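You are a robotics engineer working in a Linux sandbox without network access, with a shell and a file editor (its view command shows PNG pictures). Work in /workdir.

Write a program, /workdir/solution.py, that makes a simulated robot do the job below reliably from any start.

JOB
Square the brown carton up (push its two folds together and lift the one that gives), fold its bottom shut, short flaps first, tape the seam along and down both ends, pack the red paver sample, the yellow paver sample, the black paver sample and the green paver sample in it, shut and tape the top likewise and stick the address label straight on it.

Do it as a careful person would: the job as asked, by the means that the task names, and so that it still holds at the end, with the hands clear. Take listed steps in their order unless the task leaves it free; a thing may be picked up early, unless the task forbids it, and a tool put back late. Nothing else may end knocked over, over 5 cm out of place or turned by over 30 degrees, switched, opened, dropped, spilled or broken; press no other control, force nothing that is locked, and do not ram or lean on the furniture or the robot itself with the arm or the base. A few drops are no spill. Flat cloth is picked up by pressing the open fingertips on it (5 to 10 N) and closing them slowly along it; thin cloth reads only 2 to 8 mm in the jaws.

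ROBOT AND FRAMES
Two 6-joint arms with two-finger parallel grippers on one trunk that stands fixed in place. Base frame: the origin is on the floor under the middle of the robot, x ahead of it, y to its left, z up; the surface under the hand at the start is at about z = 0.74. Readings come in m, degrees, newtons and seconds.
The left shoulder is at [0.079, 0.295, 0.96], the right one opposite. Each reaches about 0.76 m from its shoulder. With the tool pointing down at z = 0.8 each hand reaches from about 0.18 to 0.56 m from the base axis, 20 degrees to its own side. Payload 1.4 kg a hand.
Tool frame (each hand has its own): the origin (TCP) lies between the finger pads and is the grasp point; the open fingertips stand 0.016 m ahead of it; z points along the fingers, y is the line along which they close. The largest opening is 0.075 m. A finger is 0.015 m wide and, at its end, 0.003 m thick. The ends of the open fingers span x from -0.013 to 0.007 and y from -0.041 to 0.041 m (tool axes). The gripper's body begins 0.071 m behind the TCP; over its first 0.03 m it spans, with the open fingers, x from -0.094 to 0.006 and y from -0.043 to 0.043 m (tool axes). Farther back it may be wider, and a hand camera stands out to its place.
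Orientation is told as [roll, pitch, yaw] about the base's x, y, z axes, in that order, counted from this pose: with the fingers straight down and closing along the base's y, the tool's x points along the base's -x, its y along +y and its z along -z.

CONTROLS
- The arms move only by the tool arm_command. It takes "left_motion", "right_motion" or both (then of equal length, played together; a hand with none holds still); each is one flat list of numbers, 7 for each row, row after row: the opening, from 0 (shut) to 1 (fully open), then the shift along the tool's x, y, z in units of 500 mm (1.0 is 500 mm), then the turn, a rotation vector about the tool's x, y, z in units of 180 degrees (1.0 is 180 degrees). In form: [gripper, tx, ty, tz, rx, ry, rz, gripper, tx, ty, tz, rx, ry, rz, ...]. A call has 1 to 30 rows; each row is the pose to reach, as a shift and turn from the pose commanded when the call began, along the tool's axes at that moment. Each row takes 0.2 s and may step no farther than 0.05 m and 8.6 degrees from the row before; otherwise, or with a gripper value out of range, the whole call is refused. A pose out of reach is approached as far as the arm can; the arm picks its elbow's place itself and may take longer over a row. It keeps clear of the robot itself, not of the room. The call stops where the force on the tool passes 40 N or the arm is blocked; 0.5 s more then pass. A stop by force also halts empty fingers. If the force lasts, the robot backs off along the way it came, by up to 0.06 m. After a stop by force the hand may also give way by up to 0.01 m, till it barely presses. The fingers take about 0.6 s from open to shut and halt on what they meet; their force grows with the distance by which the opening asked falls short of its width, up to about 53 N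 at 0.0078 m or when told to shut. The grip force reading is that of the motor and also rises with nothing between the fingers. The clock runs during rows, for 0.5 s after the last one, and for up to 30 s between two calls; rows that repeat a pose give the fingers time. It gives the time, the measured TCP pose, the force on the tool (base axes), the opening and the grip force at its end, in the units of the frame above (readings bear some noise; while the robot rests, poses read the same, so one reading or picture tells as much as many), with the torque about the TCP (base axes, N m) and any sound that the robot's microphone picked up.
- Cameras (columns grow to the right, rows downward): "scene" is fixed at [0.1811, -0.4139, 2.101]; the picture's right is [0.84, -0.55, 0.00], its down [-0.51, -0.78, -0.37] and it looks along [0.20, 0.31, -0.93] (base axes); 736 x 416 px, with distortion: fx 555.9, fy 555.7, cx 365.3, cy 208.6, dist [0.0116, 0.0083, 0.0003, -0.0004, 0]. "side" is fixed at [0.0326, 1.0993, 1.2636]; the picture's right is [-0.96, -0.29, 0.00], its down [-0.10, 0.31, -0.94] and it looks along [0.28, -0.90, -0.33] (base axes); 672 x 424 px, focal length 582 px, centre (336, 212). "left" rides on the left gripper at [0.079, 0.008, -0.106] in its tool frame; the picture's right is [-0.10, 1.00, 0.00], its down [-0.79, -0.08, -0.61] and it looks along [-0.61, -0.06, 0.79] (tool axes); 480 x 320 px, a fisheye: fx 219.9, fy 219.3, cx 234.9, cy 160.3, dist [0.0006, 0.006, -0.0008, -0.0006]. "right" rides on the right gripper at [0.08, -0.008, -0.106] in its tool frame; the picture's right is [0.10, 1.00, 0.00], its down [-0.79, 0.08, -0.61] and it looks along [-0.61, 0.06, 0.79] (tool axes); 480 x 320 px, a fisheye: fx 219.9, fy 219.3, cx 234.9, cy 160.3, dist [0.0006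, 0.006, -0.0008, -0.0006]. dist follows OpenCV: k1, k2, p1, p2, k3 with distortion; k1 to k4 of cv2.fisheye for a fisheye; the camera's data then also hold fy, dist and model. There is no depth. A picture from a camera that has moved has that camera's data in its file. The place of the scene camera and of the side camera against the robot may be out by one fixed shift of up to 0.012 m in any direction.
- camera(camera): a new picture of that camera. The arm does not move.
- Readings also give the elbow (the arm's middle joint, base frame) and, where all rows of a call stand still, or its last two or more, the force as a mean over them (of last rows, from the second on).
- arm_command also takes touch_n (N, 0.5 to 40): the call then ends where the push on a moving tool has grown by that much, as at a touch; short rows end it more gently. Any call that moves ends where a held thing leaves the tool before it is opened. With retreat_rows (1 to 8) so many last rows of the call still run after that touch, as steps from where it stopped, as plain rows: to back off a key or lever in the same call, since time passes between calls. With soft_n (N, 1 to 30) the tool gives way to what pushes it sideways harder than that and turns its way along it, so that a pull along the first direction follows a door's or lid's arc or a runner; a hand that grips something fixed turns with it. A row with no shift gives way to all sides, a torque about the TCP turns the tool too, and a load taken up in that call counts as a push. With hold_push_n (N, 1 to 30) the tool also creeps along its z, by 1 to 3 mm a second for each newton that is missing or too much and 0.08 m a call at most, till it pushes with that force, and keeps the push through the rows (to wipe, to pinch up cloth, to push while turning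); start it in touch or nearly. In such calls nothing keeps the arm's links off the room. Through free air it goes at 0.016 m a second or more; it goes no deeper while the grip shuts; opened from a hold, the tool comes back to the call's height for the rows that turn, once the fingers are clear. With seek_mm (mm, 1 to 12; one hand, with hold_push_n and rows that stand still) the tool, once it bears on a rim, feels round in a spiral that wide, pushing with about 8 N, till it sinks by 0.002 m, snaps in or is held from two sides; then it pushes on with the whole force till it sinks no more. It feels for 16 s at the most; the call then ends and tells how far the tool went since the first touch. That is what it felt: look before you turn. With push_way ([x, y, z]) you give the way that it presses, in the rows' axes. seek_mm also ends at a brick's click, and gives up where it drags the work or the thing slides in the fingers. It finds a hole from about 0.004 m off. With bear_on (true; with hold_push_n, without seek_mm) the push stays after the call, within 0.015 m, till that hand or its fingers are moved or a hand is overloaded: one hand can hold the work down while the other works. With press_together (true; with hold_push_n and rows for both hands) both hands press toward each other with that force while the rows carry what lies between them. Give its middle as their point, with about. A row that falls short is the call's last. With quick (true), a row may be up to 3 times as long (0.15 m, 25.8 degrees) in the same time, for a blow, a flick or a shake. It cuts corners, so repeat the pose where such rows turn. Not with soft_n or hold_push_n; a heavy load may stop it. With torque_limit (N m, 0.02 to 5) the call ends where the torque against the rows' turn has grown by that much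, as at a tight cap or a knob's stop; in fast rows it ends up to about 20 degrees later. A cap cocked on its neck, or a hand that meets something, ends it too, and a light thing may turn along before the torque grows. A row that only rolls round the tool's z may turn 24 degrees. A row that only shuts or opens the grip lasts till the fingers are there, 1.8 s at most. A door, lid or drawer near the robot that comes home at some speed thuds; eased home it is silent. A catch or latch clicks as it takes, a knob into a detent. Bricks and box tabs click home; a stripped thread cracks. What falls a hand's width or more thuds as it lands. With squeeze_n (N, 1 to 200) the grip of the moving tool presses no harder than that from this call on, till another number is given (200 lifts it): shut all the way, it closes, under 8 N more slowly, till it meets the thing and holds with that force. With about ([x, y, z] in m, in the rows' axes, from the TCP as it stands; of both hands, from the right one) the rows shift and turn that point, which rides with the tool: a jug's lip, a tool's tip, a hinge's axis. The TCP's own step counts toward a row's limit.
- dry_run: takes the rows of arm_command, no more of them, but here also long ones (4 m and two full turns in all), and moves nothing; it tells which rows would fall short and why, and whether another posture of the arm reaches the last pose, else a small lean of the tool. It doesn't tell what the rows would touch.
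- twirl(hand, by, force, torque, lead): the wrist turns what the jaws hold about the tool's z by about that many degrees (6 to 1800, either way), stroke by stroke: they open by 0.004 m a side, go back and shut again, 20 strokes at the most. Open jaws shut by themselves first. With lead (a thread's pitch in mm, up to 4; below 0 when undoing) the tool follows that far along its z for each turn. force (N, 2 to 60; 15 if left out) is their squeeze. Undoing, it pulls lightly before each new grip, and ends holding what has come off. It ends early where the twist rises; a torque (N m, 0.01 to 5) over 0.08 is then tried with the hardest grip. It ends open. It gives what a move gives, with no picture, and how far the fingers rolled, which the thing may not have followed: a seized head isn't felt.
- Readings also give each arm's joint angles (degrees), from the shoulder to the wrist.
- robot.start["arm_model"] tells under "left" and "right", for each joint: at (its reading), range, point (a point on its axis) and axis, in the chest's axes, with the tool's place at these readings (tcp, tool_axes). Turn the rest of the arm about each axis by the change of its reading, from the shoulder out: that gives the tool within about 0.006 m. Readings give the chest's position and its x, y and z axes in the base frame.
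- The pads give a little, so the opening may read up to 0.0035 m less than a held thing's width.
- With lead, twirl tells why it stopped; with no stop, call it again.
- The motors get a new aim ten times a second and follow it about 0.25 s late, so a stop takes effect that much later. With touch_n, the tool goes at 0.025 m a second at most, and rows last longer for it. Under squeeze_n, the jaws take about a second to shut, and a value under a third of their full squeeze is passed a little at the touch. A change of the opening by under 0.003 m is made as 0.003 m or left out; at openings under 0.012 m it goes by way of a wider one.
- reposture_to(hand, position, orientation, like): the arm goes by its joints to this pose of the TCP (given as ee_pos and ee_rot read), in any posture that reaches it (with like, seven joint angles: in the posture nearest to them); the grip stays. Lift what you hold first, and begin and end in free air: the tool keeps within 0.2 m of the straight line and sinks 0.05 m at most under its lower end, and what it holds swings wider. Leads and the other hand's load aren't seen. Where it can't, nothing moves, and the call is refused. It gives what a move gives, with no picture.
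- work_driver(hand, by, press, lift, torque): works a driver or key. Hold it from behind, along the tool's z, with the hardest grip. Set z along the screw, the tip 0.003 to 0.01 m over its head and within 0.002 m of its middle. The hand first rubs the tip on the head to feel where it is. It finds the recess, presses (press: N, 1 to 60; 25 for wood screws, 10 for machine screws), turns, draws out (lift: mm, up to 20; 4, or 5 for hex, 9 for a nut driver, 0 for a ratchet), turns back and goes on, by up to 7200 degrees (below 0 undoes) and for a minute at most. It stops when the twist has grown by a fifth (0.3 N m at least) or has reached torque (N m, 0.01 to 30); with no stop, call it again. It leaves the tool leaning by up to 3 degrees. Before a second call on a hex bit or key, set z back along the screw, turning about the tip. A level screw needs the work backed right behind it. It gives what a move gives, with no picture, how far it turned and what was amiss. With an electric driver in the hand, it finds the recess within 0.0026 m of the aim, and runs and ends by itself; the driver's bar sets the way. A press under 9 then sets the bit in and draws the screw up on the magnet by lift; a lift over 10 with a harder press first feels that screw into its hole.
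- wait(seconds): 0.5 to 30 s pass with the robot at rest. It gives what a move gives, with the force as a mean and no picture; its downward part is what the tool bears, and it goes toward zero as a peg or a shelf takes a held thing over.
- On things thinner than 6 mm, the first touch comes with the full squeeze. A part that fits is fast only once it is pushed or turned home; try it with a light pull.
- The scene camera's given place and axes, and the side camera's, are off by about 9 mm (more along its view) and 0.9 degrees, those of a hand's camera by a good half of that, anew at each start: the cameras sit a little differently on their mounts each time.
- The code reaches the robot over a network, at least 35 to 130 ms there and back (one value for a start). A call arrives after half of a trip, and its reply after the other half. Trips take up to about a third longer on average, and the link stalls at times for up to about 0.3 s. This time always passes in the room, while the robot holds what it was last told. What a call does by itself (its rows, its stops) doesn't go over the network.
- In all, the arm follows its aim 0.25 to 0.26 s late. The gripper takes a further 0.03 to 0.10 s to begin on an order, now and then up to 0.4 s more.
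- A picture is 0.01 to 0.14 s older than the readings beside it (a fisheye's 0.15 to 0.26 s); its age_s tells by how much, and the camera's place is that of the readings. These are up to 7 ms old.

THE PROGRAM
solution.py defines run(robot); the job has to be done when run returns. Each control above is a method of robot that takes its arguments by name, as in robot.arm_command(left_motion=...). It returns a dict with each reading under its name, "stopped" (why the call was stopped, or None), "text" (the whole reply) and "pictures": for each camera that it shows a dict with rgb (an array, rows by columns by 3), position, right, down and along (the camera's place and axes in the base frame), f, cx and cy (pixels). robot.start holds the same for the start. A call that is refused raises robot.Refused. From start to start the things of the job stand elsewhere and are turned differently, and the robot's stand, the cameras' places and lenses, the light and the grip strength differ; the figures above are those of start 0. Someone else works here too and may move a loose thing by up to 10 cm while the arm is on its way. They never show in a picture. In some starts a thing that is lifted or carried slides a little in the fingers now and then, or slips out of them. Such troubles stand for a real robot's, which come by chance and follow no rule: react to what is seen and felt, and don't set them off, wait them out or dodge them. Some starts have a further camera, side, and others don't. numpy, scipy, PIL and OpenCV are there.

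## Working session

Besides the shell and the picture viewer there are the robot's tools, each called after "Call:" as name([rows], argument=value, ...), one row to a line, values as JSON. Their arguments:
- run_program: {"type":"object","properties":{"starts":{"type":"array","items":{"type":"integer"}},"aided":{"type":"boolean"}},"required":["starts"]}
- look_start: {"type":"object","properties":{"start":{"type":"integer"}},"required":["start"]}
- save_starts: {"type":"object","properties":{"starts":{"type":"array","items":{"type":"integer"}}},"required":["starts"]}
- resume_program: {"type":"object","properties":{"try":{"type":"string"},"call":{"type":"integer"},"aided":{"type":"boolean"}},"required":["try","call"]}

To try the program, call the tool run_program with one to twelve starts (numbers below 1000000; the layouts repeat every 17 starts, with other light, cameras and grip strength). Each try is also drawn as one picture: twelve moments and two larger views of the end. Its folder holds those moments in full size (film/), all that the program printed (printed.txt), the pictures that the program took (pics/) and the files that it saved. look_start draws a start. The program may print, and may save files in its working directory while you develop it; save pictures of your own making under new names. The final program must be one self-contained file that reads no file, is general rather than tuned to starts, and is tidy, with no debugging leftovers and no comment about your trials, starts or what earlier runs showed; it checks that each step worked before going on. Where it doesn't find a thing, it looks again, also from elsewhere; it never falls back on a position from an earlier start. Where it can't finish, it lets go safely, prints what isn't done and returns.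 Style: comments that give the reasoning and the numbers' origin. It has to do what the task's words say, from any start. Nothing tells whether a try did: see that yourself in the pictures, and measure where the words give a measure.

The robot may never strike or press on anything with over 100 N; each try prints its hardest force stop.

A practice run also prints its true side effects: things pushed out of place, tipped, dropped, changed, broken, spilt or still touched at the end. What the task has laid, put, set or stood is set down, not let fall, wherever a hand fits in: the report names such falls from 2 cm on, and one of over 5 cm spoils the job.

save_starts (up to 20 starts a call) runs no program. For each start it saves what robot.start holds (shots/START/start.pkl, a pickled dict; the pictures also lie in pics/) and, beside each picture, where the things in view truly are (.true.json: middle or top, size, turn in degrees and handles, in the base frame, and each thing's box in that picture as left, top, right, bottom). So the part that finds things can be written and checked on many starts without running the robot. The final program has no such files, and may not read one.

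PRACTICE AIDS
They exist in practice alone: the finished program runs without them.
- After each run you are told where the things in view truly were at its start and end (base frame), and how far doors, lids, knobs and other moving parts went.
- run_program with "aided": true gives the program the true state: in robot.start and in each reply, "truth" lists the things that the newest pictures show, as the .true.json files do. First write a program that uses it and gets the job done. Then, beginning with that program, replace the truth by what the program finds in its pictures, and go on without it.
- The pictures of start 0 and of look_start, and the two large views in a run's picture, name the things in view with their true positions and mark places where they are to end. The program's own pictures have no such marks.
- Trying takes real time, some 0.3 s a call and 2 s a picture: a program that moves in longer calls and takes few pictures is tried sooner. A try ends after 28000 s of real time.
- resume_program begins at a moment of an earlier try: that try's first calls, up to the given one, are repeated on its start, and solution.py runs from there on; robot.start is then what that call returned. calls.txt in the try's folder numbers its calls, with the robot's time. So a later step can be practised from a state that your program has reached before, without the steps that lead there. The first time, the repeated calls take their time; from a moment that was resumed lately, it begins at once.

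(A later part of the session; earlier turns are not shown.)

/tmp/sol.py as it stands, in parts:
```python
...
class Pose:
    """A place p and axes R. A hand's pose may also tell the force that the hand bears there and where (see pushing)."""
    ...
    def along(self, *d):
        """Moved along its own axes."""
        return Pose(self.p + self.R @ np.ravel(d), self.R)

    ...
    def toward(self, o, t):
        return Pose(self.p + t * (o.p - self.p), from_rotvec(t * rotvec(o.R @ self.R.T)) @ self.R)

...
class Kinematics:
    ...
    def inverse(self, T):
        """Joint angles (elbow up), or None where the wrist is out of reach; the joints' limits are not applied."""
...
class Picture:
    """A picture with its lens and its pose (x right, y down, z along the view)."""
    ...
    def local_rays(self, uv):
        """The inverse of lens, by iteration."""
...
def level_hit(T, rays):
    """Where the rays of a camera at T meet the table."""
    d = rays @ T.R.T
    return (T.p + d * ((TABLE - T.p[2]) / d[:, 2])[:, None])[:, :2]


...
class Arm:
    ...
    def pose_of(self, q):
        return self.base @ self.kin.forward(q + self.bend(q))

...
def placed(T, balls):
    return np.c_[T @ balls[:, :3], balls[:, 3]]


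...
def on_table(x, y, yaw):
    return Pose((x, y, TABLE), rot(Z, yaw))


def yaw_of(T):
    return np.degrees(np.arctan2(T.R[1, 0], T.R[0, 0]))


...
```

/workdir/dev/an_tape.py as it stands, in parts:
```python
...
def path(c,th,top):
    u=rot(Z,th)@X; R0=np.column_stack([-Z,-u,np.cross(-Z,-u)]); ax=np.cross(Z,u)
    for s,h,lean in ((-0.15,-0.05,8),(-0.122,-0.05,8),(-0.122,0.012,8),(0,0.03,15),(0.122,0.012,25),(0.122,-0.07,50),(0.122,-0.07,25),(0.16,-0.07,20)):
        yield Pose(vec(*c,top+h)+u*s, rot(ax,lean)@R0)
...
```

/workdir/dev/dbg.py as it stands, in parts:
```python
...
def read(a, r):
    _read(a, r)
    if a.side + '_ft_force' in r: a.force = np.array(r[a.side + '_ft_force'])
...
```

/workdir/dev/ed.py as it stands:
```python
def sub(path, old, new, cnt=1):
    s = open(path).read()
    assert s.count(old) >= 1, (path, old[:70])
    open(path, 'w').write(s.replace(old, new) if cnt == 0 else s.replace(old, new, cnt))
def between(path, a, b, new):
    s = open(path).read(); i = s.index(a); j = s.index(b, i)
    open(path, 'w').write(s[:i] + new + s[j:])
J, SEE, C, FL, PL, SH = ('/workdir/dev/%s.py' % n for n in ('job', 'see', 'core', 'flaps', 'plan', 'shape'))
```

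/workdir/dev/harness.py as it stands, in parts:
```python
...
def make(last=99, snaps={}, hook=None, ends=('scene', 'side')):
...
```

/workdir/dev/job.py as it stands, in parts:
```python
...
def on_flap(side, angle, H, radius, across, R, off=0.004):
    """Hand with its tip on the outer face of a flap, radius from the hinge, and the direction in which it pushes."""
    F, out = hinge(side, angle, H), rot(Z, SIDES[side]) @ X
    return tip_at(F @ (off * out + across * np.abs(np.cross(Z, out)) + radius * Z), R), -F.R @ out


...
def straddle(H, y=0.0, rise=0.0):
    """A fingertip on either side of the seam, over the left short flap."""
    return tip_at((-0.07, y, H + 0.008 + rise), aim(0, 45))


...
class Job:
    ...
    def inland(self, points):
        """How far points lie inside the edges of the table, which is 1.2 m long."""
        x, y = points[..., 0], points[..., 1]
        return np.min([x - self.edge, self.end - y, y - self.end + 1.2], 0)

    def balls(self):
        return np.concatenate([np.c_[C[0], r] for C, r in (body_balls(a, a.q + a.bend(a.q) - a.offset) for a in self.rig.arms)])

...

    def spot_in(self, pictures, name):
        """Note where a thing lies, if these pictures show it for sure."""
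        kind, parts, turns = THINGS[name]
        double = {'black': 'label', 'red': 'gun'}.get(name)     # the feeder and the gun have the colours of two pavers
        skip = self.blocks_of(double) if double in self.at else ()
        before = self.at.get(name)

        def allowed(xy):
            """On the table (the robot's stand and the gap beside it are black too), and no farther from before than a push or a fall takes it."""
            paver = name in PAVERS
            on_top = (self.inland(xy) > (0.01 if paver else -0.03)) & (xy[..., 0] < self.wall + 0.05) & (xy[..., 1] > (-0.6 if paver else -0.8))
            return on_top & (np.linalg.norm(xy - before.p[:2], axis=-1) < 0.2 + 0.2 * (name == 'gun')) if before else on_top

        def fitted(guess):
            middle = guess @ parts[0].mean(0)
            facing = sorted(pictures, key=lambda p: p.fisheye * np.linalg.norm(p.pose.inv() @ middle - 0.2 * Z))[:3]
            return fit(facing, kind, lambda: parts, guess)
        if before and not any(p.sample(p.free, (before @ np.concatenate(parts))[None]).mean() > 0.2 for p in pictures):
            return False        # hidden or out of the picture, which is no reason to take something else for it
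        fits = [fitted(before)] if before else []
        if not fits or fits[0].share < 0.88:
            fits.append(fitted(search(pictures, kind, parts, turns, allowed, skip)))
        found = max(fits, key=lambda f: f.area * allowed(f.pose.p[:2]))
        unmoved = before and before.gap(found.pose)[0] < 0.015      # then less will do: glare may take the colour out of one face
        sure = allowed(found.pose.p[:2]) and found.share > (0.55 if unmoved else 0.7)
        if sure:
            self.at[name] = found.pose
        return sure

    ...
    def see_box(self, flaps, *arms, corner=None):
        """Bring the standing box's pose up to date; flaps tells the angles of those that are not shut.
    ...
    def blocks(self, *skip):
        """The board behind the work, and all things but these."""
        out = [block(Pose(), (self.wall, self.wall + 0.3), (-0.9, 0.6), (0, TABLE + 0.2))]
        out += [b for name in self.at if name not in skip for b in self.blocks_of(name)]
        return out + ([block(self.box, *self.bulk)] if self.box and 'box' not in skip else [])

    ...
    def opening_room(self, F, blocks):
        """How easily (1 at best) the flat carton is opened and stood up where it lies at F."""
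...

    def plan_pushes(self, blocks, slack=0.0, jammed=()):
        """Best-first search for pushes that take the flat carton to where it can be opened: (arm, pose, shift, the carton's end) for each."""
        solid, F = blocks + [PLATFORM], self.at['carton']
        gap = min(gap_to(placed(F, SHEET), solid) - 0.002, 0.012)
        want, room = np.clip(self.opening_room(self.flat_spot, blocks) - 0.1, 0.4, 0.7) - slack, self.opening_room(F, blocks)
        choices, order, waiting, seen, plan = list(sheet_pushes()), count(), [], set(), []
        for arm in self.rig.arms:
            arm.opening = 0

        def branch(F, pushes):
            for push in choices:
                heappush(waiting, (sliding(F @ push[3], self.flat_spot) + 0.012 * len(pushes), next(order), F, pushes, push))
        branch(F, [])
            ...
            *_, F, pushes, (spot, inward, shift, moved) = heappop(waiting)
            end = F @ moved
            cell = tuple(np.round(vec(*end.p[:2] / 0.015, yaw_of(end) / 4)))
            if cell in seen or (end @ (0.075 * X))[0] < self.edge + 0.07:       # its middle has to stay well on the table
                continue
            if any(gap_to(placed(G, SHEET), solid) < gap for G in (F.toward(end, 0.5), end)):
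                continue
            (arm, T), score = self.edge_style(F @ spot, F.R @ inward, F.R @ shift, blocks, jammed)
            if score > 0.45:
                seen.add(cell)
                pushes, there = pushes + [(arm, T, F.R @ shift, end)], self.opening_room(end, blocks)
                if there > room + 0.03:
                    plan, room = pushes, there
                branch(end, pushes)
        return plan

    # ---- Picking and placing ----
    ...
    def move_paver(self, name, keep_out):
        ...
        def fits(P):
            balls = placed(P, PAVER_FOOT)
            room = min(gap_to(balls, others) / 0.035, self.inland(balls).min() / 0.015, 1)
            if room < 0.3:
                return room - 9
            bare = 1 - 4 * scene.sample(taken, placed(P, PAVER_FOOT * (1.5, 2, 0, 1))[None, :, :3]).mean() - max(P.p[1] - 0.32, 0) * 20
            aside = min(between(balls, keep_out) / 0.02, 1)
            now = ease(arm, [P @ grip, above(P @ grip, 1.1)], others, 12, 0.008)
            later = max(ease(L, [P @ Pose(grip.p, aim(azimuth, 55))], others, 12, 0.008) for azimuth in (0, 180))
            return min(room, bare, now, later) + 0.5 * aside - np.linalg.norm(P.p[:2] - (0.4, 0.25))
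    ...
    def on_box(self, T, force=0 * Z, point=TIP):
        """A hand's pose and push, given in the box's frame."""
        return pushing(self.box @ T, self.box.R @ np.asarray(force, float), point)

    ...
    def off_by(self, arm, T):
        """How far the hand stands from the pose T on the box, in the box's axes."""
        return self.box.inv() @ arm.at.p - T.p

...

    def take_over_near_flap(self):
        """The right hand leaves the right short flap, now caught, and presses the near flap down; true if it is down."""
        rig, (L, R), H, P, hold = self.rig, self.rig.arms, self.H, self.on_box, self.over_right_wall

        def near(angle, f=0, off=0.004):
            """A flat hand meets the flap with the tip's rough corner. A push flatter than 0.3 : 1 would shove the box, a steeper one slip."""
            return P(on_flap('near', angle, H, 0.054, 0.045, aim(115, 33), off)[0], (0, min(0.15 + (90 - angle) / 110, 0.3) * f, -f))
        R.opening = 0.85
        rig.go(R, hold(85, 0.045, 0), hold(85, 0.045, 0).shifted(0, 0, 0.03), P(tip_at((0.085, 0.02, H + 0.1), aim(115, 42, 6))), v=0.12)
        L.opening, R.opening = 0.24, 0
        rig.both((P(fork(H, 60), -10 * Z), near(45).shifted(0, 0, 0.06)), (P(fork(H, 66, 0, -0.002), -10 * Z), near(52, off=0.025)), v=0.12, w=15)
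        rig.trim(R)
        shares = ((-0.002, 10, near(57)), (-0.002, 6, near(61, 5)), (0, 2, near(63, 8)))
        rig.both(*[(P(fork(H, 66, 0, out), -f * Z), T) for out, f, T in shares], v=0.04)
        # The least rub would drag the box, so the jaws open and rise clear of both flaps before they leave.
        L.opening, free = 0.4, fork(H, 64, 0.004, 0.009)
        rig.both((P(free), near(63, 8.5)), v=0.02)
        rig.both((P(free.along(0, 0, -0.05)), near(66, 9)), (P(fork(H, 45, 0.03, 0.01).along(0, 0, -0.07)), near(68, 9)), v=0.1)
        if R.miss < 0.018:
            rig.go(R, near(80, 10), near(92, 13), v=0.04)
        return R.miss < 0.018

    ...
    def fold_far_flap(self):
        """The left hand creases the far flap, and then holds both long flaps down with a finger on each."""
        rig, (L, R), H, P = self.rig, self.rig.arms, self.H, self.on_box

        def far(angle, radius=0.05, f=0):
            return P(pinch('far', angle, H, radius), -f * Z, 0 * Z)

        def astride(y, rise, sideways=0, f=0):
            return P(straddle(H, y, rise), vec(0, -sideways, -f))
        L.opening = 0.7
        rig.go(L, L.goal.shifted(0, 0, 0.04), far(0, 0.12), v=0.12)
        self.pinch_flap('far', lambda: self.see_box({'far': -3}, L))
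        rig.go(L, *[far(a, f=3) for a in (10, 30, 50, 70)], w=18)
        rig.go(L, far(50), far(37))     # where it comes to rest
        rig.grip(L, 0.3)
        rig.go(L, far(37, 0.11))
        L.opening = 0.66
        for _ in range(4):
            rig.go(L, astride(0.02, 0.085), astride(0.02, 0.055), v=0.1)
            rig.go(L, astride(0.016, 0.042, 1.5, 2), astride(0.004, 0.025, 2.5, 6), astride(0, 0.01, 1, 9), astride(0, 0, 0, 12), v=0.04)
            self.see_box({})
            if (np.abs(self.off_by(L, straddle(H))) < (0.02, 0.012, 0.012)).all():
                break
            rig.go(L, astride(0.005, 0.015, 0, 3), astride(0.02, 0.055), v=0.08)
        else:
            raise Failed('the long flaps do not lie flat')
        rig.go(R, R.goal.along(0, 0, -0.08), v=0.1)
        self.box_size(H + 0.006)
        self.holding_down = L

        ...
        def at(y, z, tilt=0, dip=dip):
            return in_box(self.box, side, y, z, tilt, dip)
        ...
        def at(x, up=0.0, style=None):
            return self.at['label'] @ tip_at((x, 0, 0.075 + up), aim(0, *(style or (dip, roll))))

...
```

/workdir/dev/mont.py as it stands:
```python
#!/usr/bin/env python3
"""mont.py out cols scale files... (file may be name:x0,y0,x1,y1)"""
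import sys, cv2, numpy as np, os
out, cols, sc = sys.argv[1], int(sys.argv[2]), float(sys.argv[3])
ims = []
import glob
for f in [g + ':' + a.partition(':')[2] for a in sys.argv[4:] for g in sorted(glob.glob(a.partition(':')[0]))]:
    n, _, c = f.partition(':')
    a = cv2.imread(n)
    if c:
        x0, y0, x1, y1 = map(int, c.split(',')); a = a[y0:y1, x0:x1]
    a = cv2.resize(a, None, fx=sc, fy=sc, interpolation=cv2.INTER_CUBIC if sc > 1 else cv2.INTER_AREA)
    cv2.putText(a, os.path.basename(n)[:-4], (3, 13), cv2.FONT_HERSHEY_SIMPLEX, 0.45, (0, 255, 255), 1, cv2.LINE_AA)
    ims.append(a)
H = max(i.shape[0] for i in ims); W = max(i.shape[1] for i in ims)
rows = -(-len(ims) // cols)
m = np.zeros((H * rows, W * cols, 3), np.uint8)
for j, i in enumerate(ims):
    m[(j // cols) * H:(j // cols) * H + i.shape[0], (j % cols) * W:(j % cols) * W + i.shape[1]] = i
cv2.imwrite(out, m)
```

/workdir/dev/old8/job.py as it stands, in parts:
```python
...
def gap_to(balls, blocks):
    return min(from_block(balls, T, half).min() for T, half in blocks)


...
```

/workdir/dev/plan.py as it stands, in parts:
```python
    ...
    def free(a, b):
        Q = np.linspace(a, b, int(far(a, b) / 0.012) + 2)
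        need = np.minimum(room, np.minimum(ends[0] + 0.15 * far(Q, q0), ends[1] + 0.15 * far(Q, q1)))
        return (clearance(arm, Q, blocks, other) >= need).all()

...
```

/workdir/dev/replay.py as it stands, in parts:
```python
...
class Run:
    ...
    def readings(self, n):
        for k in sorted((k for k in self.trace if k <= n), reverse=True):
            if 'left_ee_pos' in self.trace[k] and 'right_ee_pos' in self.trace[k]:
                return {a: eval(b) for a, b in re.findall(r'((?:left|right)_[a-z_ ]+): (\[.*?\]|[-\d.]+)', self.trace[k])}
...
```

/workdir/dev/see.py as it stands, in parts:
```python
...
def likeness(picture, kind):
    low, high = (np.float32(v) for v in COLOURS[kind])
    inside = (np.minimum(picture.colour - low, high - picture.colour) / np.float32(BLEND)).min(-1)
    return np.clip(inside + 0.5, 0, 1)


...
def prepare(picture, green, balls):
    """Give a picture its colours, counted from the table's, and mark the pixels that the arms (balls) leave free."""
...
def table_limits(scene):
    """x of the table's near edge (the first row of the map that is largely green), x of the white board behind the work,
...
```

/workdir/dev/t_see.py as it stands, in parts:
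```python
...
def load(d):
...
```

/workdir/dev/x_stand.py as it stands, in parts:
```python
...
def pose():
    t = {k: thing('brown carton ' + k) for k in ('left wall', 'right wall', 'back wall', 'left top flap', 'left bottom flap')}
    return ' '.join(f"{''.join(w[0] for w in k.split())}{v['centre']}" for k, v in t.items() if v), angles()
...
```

View /workdir/v/a.png

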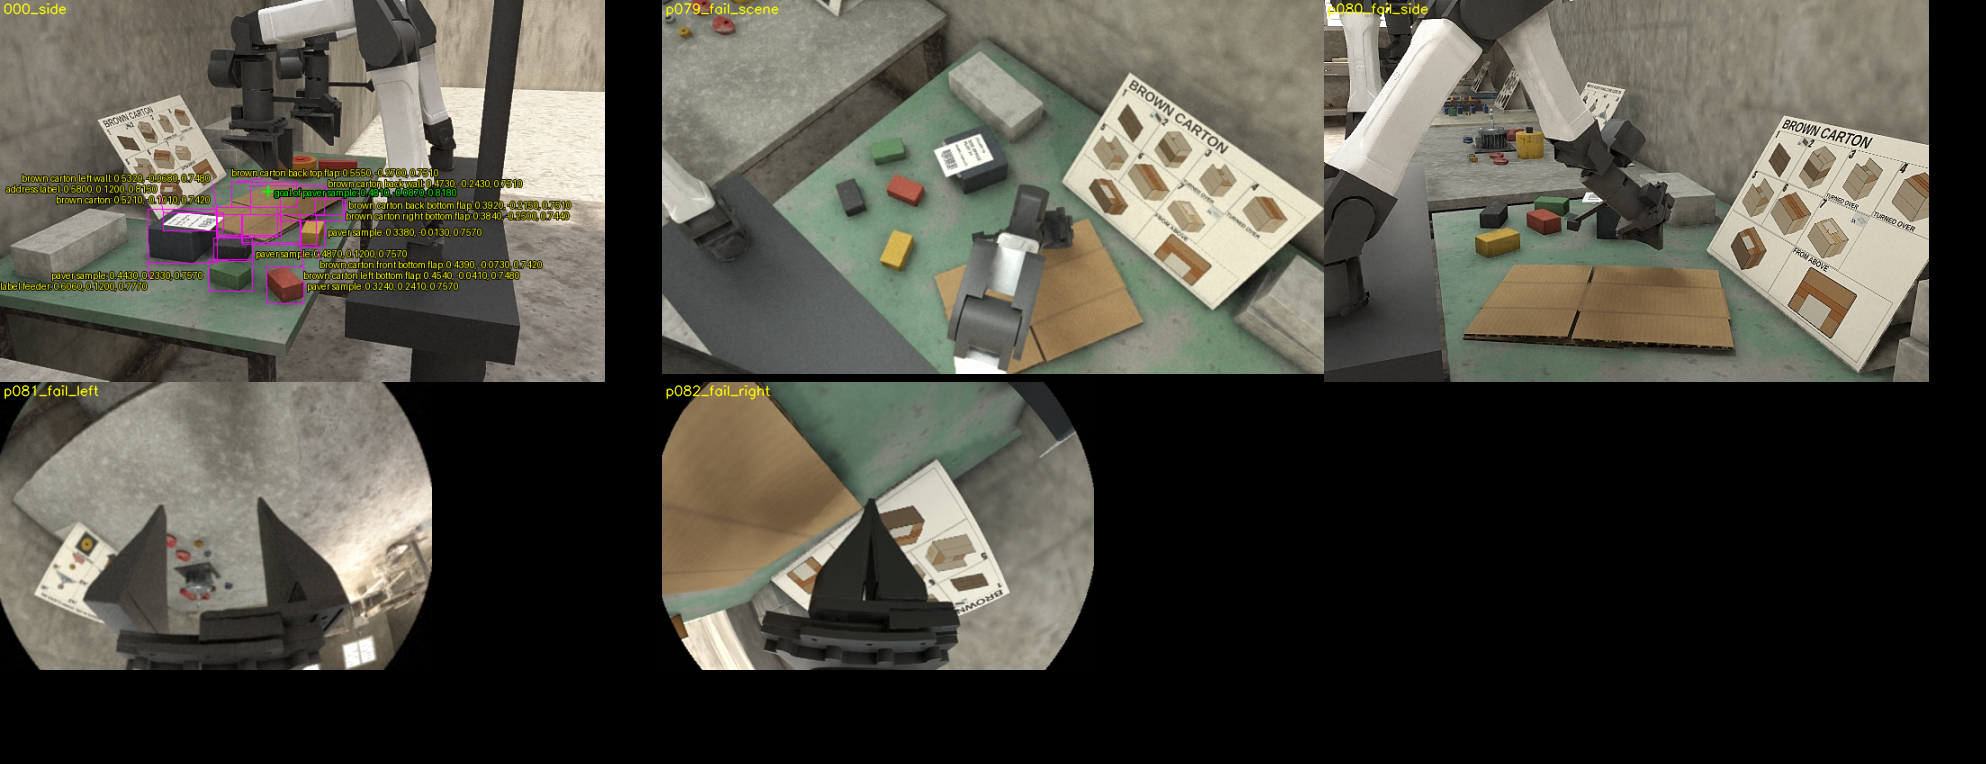

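```bash
cd /workdir/dev && cat > e1.py <<'E'
from ed import *
sub(J, '''    def plan_pushes(self, blocks, slack=0.0, jammed=()):
        """Best-first search for pushes that take the flat carton to where it can be opened: (arm, pose, shift, the carton's end) for each."""
        solid, F = blocks + [PLATFORM], self.at['carton']
        gap = min(gap_to(placed(F, SHEET), solid) - 0.002, 0.012)
''', '''    def plan_pushes(self, blocks, slack=0.0, jammed=(), daring=0):
        """Best-first search for pushes that take the flat carton to where it can be opened: (arm, pose, shift, the carton's end) for each.
        Between the stand and the board there may be barely room to turn it; then the margins are cut, step by step."""
        solid, F = blocks + [PLATFORM], self.at['carton']
        gap = min(gap_to(placed(F, SHEET), solid) - 0.002, 0.012) - 0.006 * daring
''')
sub(J, '''            if score > 0.45:
                seen.add(cell)''', '''            if score > 0.45 - 0.045 * daring:
                seen.add(cell)''')
sub(J, '''                branch(end, pushes)
        return plan
''', '''                branch(end, pushes)
        return plan if room > 0.2 or daring == 3 else self.plan_pushes(blocks, slack, jammed, daring + 1)
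''')
E
python e1.py; cat > d_156.py <<'E'
import sys, pickle, time; sys.path.insert(0, '/workdir/dev')
import job
from job import *
j = pickle.load(open('/workdir/runs/095_start156/ck_crash.pkl', 'rb'))[1]
f = lambda T: '(%.3f %.3f %.0f)' % (*T.p[:2], yaw_of(T))
b = j.blocks('carton'); pp = Job.plan_pushes; D = []
def spy(s, blocks, slack=0, jammed=(), daring=0): D.append(daring); return pp(s, blocks, slack, jammed, daring)
Job.plan_pushes = spy
rng = np.random.default_rng(int(sys.argv[1]))
for F in [on_table(0.338, -0.151, -26), on_table(0.342, -0.157, -24)][int(sys.argv[1]):][:1] + [on_table(0.374, -0.111, -6)] * 3:
    t = time.time(); out = [f(F)]
    for k in range(14):
        j.at['carton'] = F; p = j.plan_pushes(b, 0.025 * k)
        if not p: break
        E = F.toward(p[0][3], rng.uniform(0.8, 1.1)); F = on_table(*E.p[:2] + rng.normal(0, 0.004, 2), yaw_of(E) + rng.normal(0, 2.5))
        out.append(f'{p[0][0].side[0]}{D[-1]}/{len(p)}' + f(F))
    print(*out, 'room %.2f' % j.opening_room(F, b), 't %.0f' % (time.time() - t), flush=True)
E
export OMP_NUM_THREADS=1; (timeout 170 python d_156.py 0 > /tmp/a0 &) ; timeout 170 python d_156.py 1; sleep 1; cat /tmp/a0
```

```text
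(0.342 -0.157 -24) r0/4(0.350 -0.164 -48) r0/3(0.411 -0.185 -65) r0/2(0.386 -0.200 -85) r0/1(0.422 -0.194 -87) room 0.79 t 2
(0.374 -0.111 -6) r0/4(0.344 -0.160 -21) r0/4(0.343 -0.161 -34) r1/3(0.339 -0.172 -60) r0/2(0.392 -0.192 -80) l0/1(0.437 -0.186 -90) room 0.82 t 2
(0.374 -0.111 -6) r0/4(0.334 -0.163 -22) r1/4(0.359 -0.103 -47) r0/2(0.360 -0.112 -70) r0/1(0.431 -0.175 -89) r0/1(0.430 -0.185 -95) room 0.87 t 4
(0.374 -0.111 -6) r0/4(0.338 -0.174 -24) r1/4(0.343 -0.185 -45) r0/3(0.401 -0.199 -61) r0/3(0.462 -0.164 -86) r0/1(0.421 -0.175 -88) room 0.73 t 4
(0.338 -0.151 -26) r1/4(0.342 -0.157 -48) r0/2(0.413 -0.173 -67) r0/2(0.381 -0.191 -88) r0/1(0.424 -0.187 -93) room 1.00 t 4
(0.374 -0.111 -6) r0/4(0.336 -0.167 -21) r1/4(0.346 -0.177 -38) r0/3(0.350 -0.189 -62) r0/2(0.407 -0.166 -85) r0/1(0.424 -0.189 -89) room 0.87 t 4
(0.374 -0.111 -6) r0/4(0.341 -0.160 -18) r1/4(0.353 -0.162 -37) r0/3(0.354 -0.165 -53) r0/2(0.413 -0.185 -73) r0/1(0.411 -0.194 -89) room 0.68 t 4
(0.374 -0.111 -6) r0/4(0.345 -0.167 -23) r0/4(0.345 -0.168 -45) r0/3(0.391 -0.198 -58) r0/3(0.432 -0.170 -76) room 0.60 t 2
```

```bash
cd /workdir/dev && cat cam.py; grep -n "def level_hit" -A8 reg.py shape.py cam.py kin.py | head -14; ls ../runs/092_start152/*.pkl; ls ../runs/094_start152/pics/*.png | xargs -n1 basename | tr '\n' ' '
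```

```text
import cv2
from kin import *

# ======== Cameras, and the table's mottled paint as a calibration target ========

TABLE = 0.74


class Picture:
    """A picture with its lens and its pose (x right, y down, z along the view)."""

    def __init__(self, d):
        self.rgb = np.asarray(d['rgb'])
        self.f = vec(d['f'], d.get('fy', d['f']))
        self.c = vec(d['cx'], d['cy'])
        self.fisheye = d.get('model') == 'fisheye'
        self.dist = np.asarray(d.get('dist', np.zeros(5)), float)
        self.pose = Pose(d['position'], Rot.from_matrix(np.column_stack([d['right'], d['down'], d['along']])).as_matrix())

    def lens(self, P):
        """Pixels of points given in the camera's own frame, by OpenCV's two lens models."""
        x, y, z = P[..., 0], P[..., 1], P[..., 2]
        k = self.dist
        if self.fisheye:
            r = np.hypot(x, y) + 1e-12
            a = np.arctan2(r, z)
            a2 = a * a
            s = a * (1 + a2 * (k[0] + a2 * (k[1] + a2 * (k[2] + a2 * k[3])))) / r
            u, v = x * s, y * s
        else:
            z = np.maximum(z, 1e-3)
            x, y = x / z, y / z
            r2 = np.minimum(x * x + y * y, 1.5)     # far outside the picture the polynomial would fold back into it
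            s = 1 + r2 * (k[0] + r2 * (k[1] + r2 * k[4]))
            u = x * s + 2 * k[2] * x * y + k[3] * (r2 + 2 * x * x)
            v = y * s + k[2] * (r2 + 2 * y * y) + 2 * k[3] * x * y
        return np.stack([u, v], -1) * self.f + self.c

    def project(self, P, pose=None):
        pose = pose or self.pose
        return self.lens((np.asarray(P, float) - pose.p) @ pose.R)

    def local_rays(self, uv):
        """The inverse of lens, by iteration."""
        want = (np.asarray(uv, float) - self.c) / self.f
        n = want.copy()
        for _ in range(5):
            if self.fisheye:
                a = np.linalg.norm(n, axis=-1, keepdims=True) + 1e-12
                d = np.concatenate([n * np.sin(a) / a, np.cos(a)], -1)
            else:
                d = np.concatenate([n, np.ones_like(n[..., :1])], -1)
            n = n + want - (self.lens(d) - self.c) / self.f
        return d / np.linalg.norm(d, axis=-1, keepdims=True)

    def sample(self, image, P, pose=None):
        """The values that an image of this camera has at points of the room."""
        uv = self.project(P, pose).astype(np.float32)
        return cv2.remap(image, uv[..., 0], uv[..., 1], cv2.INTER_LINEAR)


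class Grid:
    """A map of the table within the arms' reach: rows run along base x, columns along base y. A scene pixel covers about 0.0025 m."""

    def __init__(self, step=0.002, x=(0.15, 0.90), y=(-0.80, 0.55)):
        self.step, self.origin = step, vec(x[0], y[0])
        self.xy = np.stack(np.meshgrid(np.arange(*x, step), np.arange(*y, step), indexing='ij'), -1)

    def points(self, z):
        return np.concatenate([self.xy, np.full(self.xy.shape[:2] + (1,), z)], -1)

    def world(self, cells):
        return np.c_[self.origin + cells * self.step, np.full(len(cells), TABLE)]
reg.py:84:def level_hit(T, rays):
reg.py-85-    """Where the rays of a camera at T meet the table."""
reg.py-86-    d = rays @ T.R.T
reg.py-87-    return (T.p + d * ((TABLE - T.p[2]) / d[:, 2])[:, None])[:, :2]
reg.py-88-
reg.py-89-
reg.py-90-def locate(picture, ref, grid, guess, near):
reg.py-91-    """Pixels of a hand camera's picture and the points of the table map ref that they show, or None.
reg.py-92-    A guess that is not near may be 6 degrees and 0.03 m off, which is 28 cells on the table."""
../runs/092_start152/ck_01.pkl
../runs/092_start152/ck_02.pkl
../runs/092_start152/ck_03.pkl
../runs/092_start152/ck_04.pkl
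../runs/092_start152/ck_05.pkl
../runs/092_start152/ck_06.pkl
../runs/092_start152/ck_crash.pkl
000_left.png 000_right.png 000_scene.png 000_side.png 005_scene.png 007_left.png 008_right.png 011_left.png 012_right.png 014_left.png 015_right.png 018_left.png 019_right.png 021_left.png 022_right.png 025_left.png 026_right.png 028_left.png 030_right.png 032_left.png 033_right.png 036_left.png 037_right.png 040_scene.png 043_scene.png 044_left.png 063_scene.png 064_left.png 065_scene.png 068_scene.png 069_left.png 085_scene.png 086_left.png 090_scene.png 091_right.png 108_scene.png 109_right.png 110_scene.png 117_scene.png 120_scene.png 126_scene.png 131_scene.png 132_left.png 133_right.png 140_scene.png 141_right.png 151_scene.png 152_left.png 162_scene.png 163_left.png 182_scene.png 195_scene.png 196_left.png 200_scene.png 208_scene.png 209_left.png 220_scene.png 224_scene.png 228_scene.png 229_right.png 242_scene.png 243_right.png 264_scene.png 272_scene.png 273_right.png 274_scene.png 275_left.png 290_scene.png 291_left.png 295_scene.png 297_scene.png 298_left.png 300_scene.png 301_left.png 310_scene.png 312_scene.png 322_scene.png 323_scene.png 325_scene.png 326_left.png 340_scene.png 341_left.png 343_scene.png 344_left.png 346_scene.png 347_left.png 356_scene.png 358_scene.png 367_scene.png 369_scene.png 370_left.png 372_scene.png 373_left.png 379_scene.png 380_left.png 382_scene.png 383_left.png 385_scene.png 386_left.png 388_scene.png 389_left.png 
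```

```bash
cd /workdir/dev && cat > e1.py <<'E'
from ed import *
sub(J, '''    def spot_in(self, pictures, name):
        """Note where a thing lies, if these pictures show it for sure."""
''', '''    def blot_out_shadows(self, picture):
        """The robot's stand and the gap beside the table are as dark as the black paver, so there black is made to tell nothing."""
        rays = picture.local_rays(np.indices(picture.free.shape).reshape(2, -1)[::-1].T)
        beyond = (rays @ picture.pose.R[2] > 0) | (self.inland(level_hit(picture.pose, rays)) < 0.005)
        picture.free *= 1 - beyond.reshape(picture.free.shape) * likeness(picture, 'black')

    def spot_in(self, pictures, name):
        """Note where a thing lies, if these pictures show it for sure."""
''')
sub(J, '''        before = self.at.get(name)

        def allowed(xy):
            """On the table (the robot's stand and the gap beside it are black too), and no farther from before than a push or a fall takes it."""
''', '''        before = self.at.get(name)
        if name == 'black':
            for picture in pictures:
                self.blot_out_shadows(picture)

        def allowed(xy):
            """On the table, and no farther from before than a push or a fall takes it."""
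''')
sub(J, '''        for _ in range(5):
            grip, arm.opening, easy = choose()''', '''        for _ in range(8):
            grip, arm.opening, easy = choose()''')
sub(J, '''self.inland(balls).min() / 0.015, 1)''', '''self.inland(balls).min() / (0.035 if name == 'black' else 0.02), 1)''')
# far flap
sub(J, '''    def take_over_near_flap(self):
        """The right hand leaves the right short flap, now caught, and presses the near flap down; true if it is down."""
        rig, (L, R), H, P, hold = self.rig, self.rig.arms, self.H, self.on_box, self.over_right_wall

        def near(angle, f=0, off=0.004):
            """A flat hand meets the flap with the tip's rough corner. A push flatter than 0.3 : 1 would shove the box, a steeper one slip."""
            return P(on_flap('near', angle, H, 0.054, 0.045, aim(115, 33), off)[0], (0, min(0.15 + (90 - angle) / 110, 0.3) * f, -f))
''', '''    def on_near_flap(self, angle, f=0, off=0.004, radius=0.054):
        """A flat right hand meets the flap with the tip's rough corner. A push flatter than 0.3 : 1 would shove the box, a steeper one slip."""
        return self.on_box(on_flap('near', angle, self.H, radius, 0.045, aim(115, 33), off)[0], (0, min(0.15 + (90 - angle) / 110, 0.3) * f, -f))

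    def take_over_near_flap(self):
        """The right hand leaves the right short flap, now caught, and presses the near flap down; true if it is down."""
        rig, (L, R), H, P, hold, near = self.rig, self.rig.arms, self.H, self.on_box, self.over_right_wall, self.on_near_flap
''')
sub(J, '''            return P(straddle(H, y, rise), vec(0, -sideways, -f))
''', '''            return P(straddle(H, y, rise), vec(0, -sideways, -f))

        def flat():
            return (np.abs(self.off_by(L, straddle(H))) < (0.02, 0.012, 0.012)).all()
''')
sub(J, '''        L.opening = 0.66
        for _ in range(4):
''', '''        self.see_box({'far': 35})       # creasing draws the empty box by up to 0.025 m
        L.opening = 0.66
        for _ in range(4):
''')
sub(J, '''            if (np.abs(self.off_by(L, straddle(H))) < (0.02, 0.012, 0.012)).all():
                break
''', '''            if not flat() and (self.box.inv() @ (R.at @ TIP))[1] > -0.01:       # the far flap has come down on the right fingertip
                rig.go(R, self.on_near_flap(88, 2, radius=0.035), self.on_near_flap(92, 13, radius=0.04), v=0.04)
                rig.go(L, astride(0, 0, 0, 12), v=0.04)
            if flat():
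                break
''')
E
python e1.py; cat > d_152.py <<'E'
import sys, pickle, json; sys.path.insert(0, '/workdir/dev')
import job
from job import *
j = pickle.load(open('/workdir/runs/092_start152/ck_02.pkl', 'rb'))[1]; L = j.rig.left
f = lambda T: '(%.3f %.3f %.0f)' % (*T.p[:2], yaw_of(T))
print(j.edge, f(j.at['black'])); D = '/workdir/runs/094_start152/pics/'
def pic(n, c):
    d = D + '%03d_%s' % (n, c)
    return Picture(dict(json.load(open(d + '.json')), rgb=cv2.imread(d + '.png')[..., ::-1].copy()))
st = pic(0, 'left')
start = Pose([0, 0, 0])
import re
tr = open('/workdir/runs/092_start152/trace.txt').read()
s0 = pic(5, 'scene'); s0.pose = j.rig.scene_pose
for a in j.rig.arms: a.q = PARK.copy(); a.opening = 0.9; a.carried = np.zeros((0, 4))
j.edge, j.wall, j.end = table_limits(prepare(s0, j.green['scene'], j.balls())); print(j.edge, j.wall, j.end)
# nominal mount
M = Pose((0.079, 0.008, -0.106), Rot.from_matrix(np.column_stack([[-0.10, 1, 0], [-0.79, -0.08, -0.61], [-0.61, -0.06, 0.79]])).as_matrix())
import glob
from replay import Run
r = Run.__new__(Run); r.d = '/workdir/runs/092_start152'; r.trace = {int(l.split()[0]): l for l in open(r.d + '/trace.txt') if l[0].isdigit()}
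n = sorted(glob.glob(r.d + '/p*__left.pk'))[0]; data, _ = pickle.load(open(n, 'rb')); L.read(r.readings(int(n.split('/')[-1][1:4]))); M = L.motor.inv() @ Picture(dict(data, rgb=np.zeros((2, 2, 3)))).pose
blot = Job.blot_out_shadows
for use in (0, 1):
    Job.blot_out_shadows = blot if use else lambda s, p: None
    j.at['black'] = on_table(0.40, 0.31, 0)
    for n in (85, 367, 369, 372, 379, 382, 385, 388):
        ps = [pic(n, 'scene')]; ps[0].pose = j.rig.scene_pose; L.q = PARK.copy()
        if n != 367:
            h = pic(n + 1, 'left'); L.q = L.kin.inverse(h.pose @ M.inv()); h.pose = L.pose_of(L.q) @ L.mount; ps.append(h)
        ps = [prepare(p, j.green[c], j.balls()) for p, c in zip(ps, ('scene', 'left'))]
        print(use, n, j.spot_in(ps, 'black'), f(j.at['black']))
E
python d_152.py
```

```text
0.21600000000000008 (0.420 0.327 -174)
0.21600000000000008 0.7040000000000005 0.3620000000000007
0 85 True (0.408 0.342 -3)
0 367 True (0.404 0.341 10)
0 369 True (0.405 0.324 1)
0 372 True (0.405 0.324 0)
0 379 True (0.404 0.323 1)
0 382 True (0.403 0.320 1)
0 385 True (0.404 0.325 7)
0 388 True (0.404 0.333 27)
1 85 True (0.407 0.335 3)
1 367 True (0.406 0.328 0)
1 369 True (0.405 0.323 -1)
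1 372 True (0.405 0.323 -1)
1 379 True (0.404 0.323 0)
1 382 True (0.403 0.320 -1)
1 385 True (0.404 0.324 8)
1 388 True (0.405 0.323 3)
```

```bash
cd /workdir/dev && cat > e1.py <<'E'
from ed import *
sub(J, '''        if not fits or fits[0].share < 0.88:
''', '''        if not fits or fits[0].share < 0.88 or name == 'black':
''')
E
python e1.py; python - <<'E'
s = open('/workdir/dev/d_152.py').read()
s = s.replace("for use in (0, 1):", "for use, yaw in ((0, 70), (1, 70), (1, 100), (1, 0)):").replace("on_table(0.40, 0.31, 0)", "on_table(0.405, 0.345, yaw)")
s = s.replace("print(use, n, j.spot_in(ps, 'black'), f(j.at['black']))", "print(n, j.spot_in(ps, 'black'), f(j.at['black']), end=' ')\n    print()")
open('/workdir/dev/d_152.py', 'w').write(s)
E
python d_152.py; cd ..; python dev/mont.py v/a.png 3 2 "runs/094_start152/pics/085_scene.png:380,50,560,230" "runs/094_start152/pics/367_scene.png:380,50,560,230" "runs/094_start152/pics/086_left.png:100,0,380,180"
```

```text
0.21600000000000008 (0.420 0.327 -174)
0.21600000000000008 0.7040000000000005 0.3620000000000007
85 True (0.409 0.341 174) 367 True (0.405 0.340 -172) 369 True (0.406 0.324 -178) 372 True (0.405 0.325 -179) 379 True (0.404 0.323 -178) 382 True (0.404 0.320 -179) 385 True (0.404 0.325 -172) 388 True (0.404 0.333 -154) 
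85 True (0.406 0.335 8) 367 True (0.406 0.328 3) 369 True (0.405 0.323 -0) 372 True (0.405 0.323 -0) 379 True (0.404 0.322 0) 382 True (0.403 0.320 -2) 385 True (0.405 0.322 4) 388 True (0.406 0.323 -178) 
85 True (0.388 0.344 115) 367 True (0.406 0.326 165) 369 True (0.403 0.322 171) 372 True (0.405 0.323 175) 379 True (0.404 0.324 179) 382 True (0.403 0.319 179) 385 True (0.404 0.324 -170) 388 True (0.406 0.323 -178) 
85 True (0.407 0.336 2) 367 True (0.406 0.328 0) 369 True (0.405 0.323 -1) 372 True (0.405 0.323 -1) 379 True (0.404 0.323 0) 382 True (0.403 0.320 -0) 385 True (0.404 0.324 8) 388 True (0.406 0.323 -178) 
```

View /workdir/v/a.png

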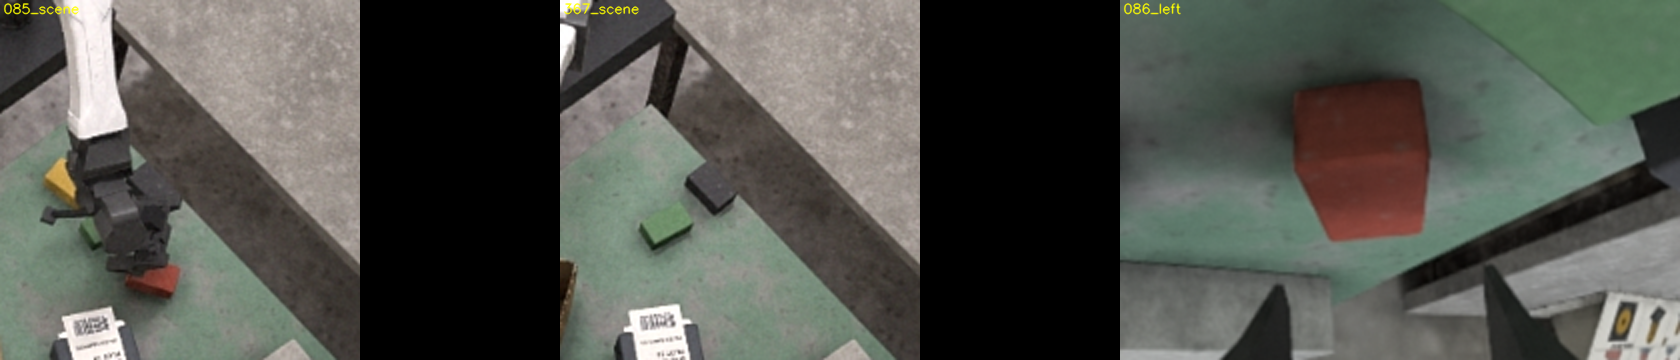

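```bash
cd /workdir/dev && python - <<'E'
s = open('/workdir/dev/d_152.py').read().split('blot = Job')[0]
exec(s)
for n in (44, 64, 69, 86, 370, 373, 380, 383, 386, 389):
    T = pic(n, 'left').pose @ M.inv(); q = L.kin.inverse(T); T = L.pose_of(q); z = T.R[:, 2]
    print(n, (T.along(0, 0, 0.045).p).round(3), 'az %.0f dip %.0f' % (np.degrees(np.arctan2(z[1], z[0])), np.degrees(np.arcsin(-z[2]))))
print(j.green)
E
cd ..; python dev/mont.py v/a.png 3 1.2 "runs/094_start152/pics/064_left.png" "runs/094_start152/pics/370_left.png" "runs/094_start152/pics/386_left.png"
```

```text
0.21600000000000008 (0.420 0.327 -174)
0.21600000000000008 0.7040000000000005 0.3620000000000007
44 [0.42 0.02 0.79] az -69 dip 46
64 [0.4  0.32 0.8 ] az -0 dip 46
69 [0.3  0.   0.79] az -129 dip 46
86 [0.52 0.22 0.79] az 36 dip 46
370 [0.4  0.35 0.78] az 63 dip 52
373 [0.42 0.34 0.79] az 79 dip 60
380 [0.41 0.33 0.8 ] az 75 dip 59
383 [0.4  0.33 0.78] az 75 dip 53
386 [0.41 0.33 0.79] az 86 dip 60
389 [0.4  0.32 0.79] az 8 dip 53
{'scene': array([ 4.85,  0.13, -0.01], dtype=float32), 'left': array([ 4.74,  0.16, -0.11], dtype=float32), 'right': array([ 4.75,  0.15, -0.09], dtype=float32)}
```

View /workdir/v/a.png

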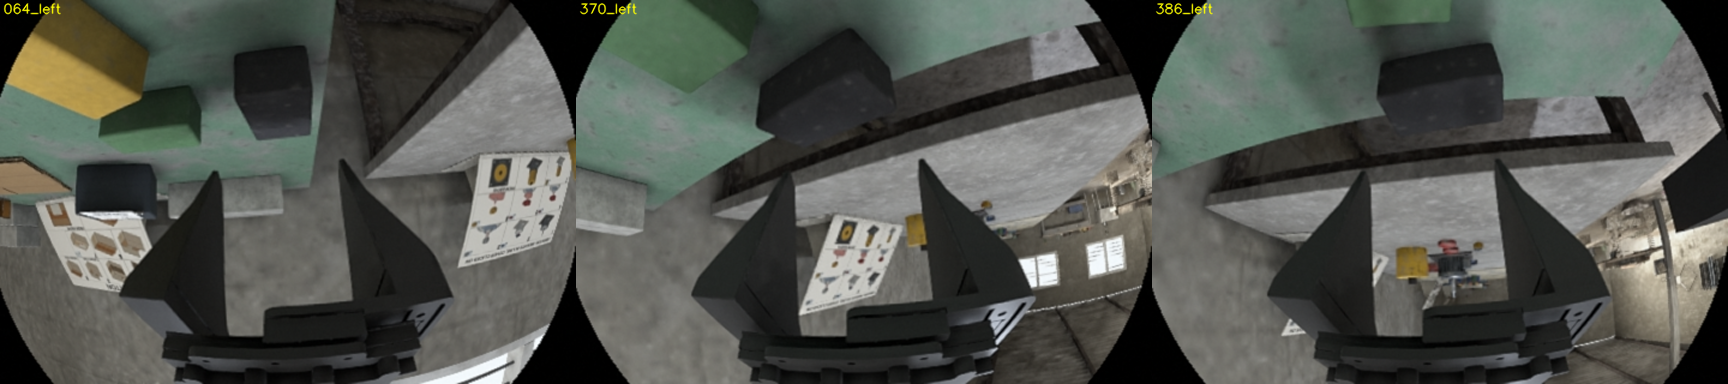

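```bash
cd /workdir && cat > solution.py <<'E'
import sys; sys.path.insert(0,'/workdir/dev'); import harness, job; harness.J['legs']=False
def hook(j):
    old = job.Job.on_near_flap
    def f(s, angle, f=0, off=0.004, radius=0.054):
        return old(s, angle, f, off, 0.064 if radius == 0.054 and angle > 70 else radius)
    job.Job.on_near_flap = f
run = harness.make(last=5, snaps={'fold_far': ('side',)}, ends=('scene',), hook=hook)
E
cd dev; cat dryall.sh; (OMP_NUM_THREADS=1 timeout 500 python dry.py 3 6 16 10 > /tmp/dry.txt 2>&1 &)
```

```text
cd /workdir/dev; export OMP_NUM_THREADS=1 OPENBLAS_NUM_THREADS=1; echo ${@:-0 1 2 3 4 5 6 7 8 9 10 11 12 13 14 15 16} | tr ' ' '\n' | xargs -P2 -n1 python dry.py 2>&1 | sort -n
```

Call:
resume_program(try="095_start159", call=119, aided=true)

```text
start 159: the program ran to its end; ended at 294 s after 44 calls; force stops 0; side effects: sample carton back bottom is still touched; sample carton front bottom is still touched; picture: runs/096_start159/film.png
truly, at the start (base frame, m): brown carton middle [0.504, -0.159, 0.742], turned -110.0 degrees; paver sample middle [0.539, 0.231, 0.757], turned 59.0 degrees; brown carton inside top [0.464, -0.145, 0.818], turned -110.0 degrees; paver sample middle [0.411, 0.154, 0.757], turned -96.0 degrees; paver sample middle [0.396, 0.244, 0.757], turned 97.0 degrees; paver sample middle [0.548, 0.123, 0.757], turned 46.0 degrees; address label middle [0.693, 0.14, 0.815], turned -77.0 degrees; brown carton front bottom flap middle [0.423, -0.129, 0.742], turned to 0.0 degrees (shut 90.0, open 0.0); brown carton left bottom flap middle [0.439, -0.098, 0.748], turned to 0.0 degrees (shut 90.0, open 0.0); brown carton back bottom flap middle [0.371, -0.27, 0.751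], turned to 0.0 degrees (shut 90.0, open 0.0); brown carton right bottom flap middle [0.362, -0.304, 0.744], turned to -0.0 degrees (shut 90.0, open 0.0); brown carton left wall middle [0.516, -0.126, 0.748], turned to 2.0 degrees (shut 90.0, open 0.0); brown carton back wall middle [0.452, -0.3, 0.751], turned to 178.0 degrees (shut 90.0, open 0.0); brown carton right wall middle [0.44, -0.333, 0.744], turned to 2.0 degrees (shut 90.0, open 0.0); brown carton left top flap middle [0.593, -0.155, 0.748], turned to 0.0 degrees (shut 90.0, open 0.0); brown carton front top flap middle [0.585, -0.189, 0.742], turned to 0.0 degrees (shut 90.0, open 0.0)
truly, at the end (base frame, m): brown carton middle [0.307, -0.206, 0.864], turned -70.0 degrees; paver sample middle [0.539, 0.231, 0.757], turned 59.0 degrees; brown carton inside top [0.379, -0.18, 0.906], turned -70.0 degrees; paver sample middle [0.411, 0.154, 0.757], turned -96.0 degrees; paver sample middle [0.396, 0.244, 0.757], turned 97.0 degrees; paver sample middle [0.548, 0.123, 0.757], turned 46.0 degrees; address label middle [0.693, 0.14, 0.815], turned -77.0 degrees; brown carton left bottom flap middle [0.354, -0.11, 0.909], turned to 88.6 degrees (shut 90.0, open 0.0); brown carton right bottom flap middle [0.403, -0.248, 0.91], turned to 88.8 degrees (shut 90.0, open 0.0); brown carton back bottom flap middle [0.417, -0.164, 0.927], turned to 68.5 degrees (shut 90.0, open 0.0); brown carton left wall middle [0.341, -0.074, 0.863], turned to 90.3 degrees (shut 90.0, open 0.0); brown carton front bottom flap middle [0.341, -0.193, 0.922], turned to 75.0 degrees (shut 90.0, open 0.0); brown carton right wall middle [0.417, -0.285, 0.865], turned to 90.3 degrees (shut 90.0, open 0.0); brown carton back wall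 middle [0.451, -0.153, 0.865], turned to 89.7 degrees (shut 90.0, open 0.0); brown carton left top flap middle [0.342, -0.075, 0.781], turned to 1.1 degrees (shut 90.0, open 0.0); brown carton back top flap middle [0.455, -0.152, 0.779], turned to -4.9 degrees (shut 90.0, open 0.0)
truly, parts that move: brown carton front bottom flap turns from 90 (shut) to 0 (open) degrees: 0 at the start, -1.1 to 90.4 on the way, 75 at the end; brown carton left bottom flap turns from 90 (shut) to 0 (open) degrees: 0 at the start, -1.4 to 127.9 on the way, 88.6 at the end; brown carton back bottom flap turns from 90 (shut) to 0 (open) degrees: 0 at the start, -13.5 to 68.9 on the way, 68.5 at the end; brown carton right bottom flap turns from 90 (shut) to 0 (open) degrees: -0 at the start, -0 to 115.7 on the way, 88.8 at the end; brown carton left wall turns from 90 (shut) to 0 (open) degrees: 2 at the start, 2 to 135 on the way, 90.3 at the end; brown carton back wall turns from 90 (shut) to 0 (open) degrees: 178 at the start, 45 to 178 on the way, 89.7 at the end; brown carton right wall turns from 90 (shut) to 0 (open) degrees: 2 at the start, 2 to 135 on the way, 90.3 at the end; brown carton left top flap turns from 90 (shut) to 0 (open) degrees: 0 at the start, 0 to 1.8 on the way, 1.1 at the end
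done to 5
```

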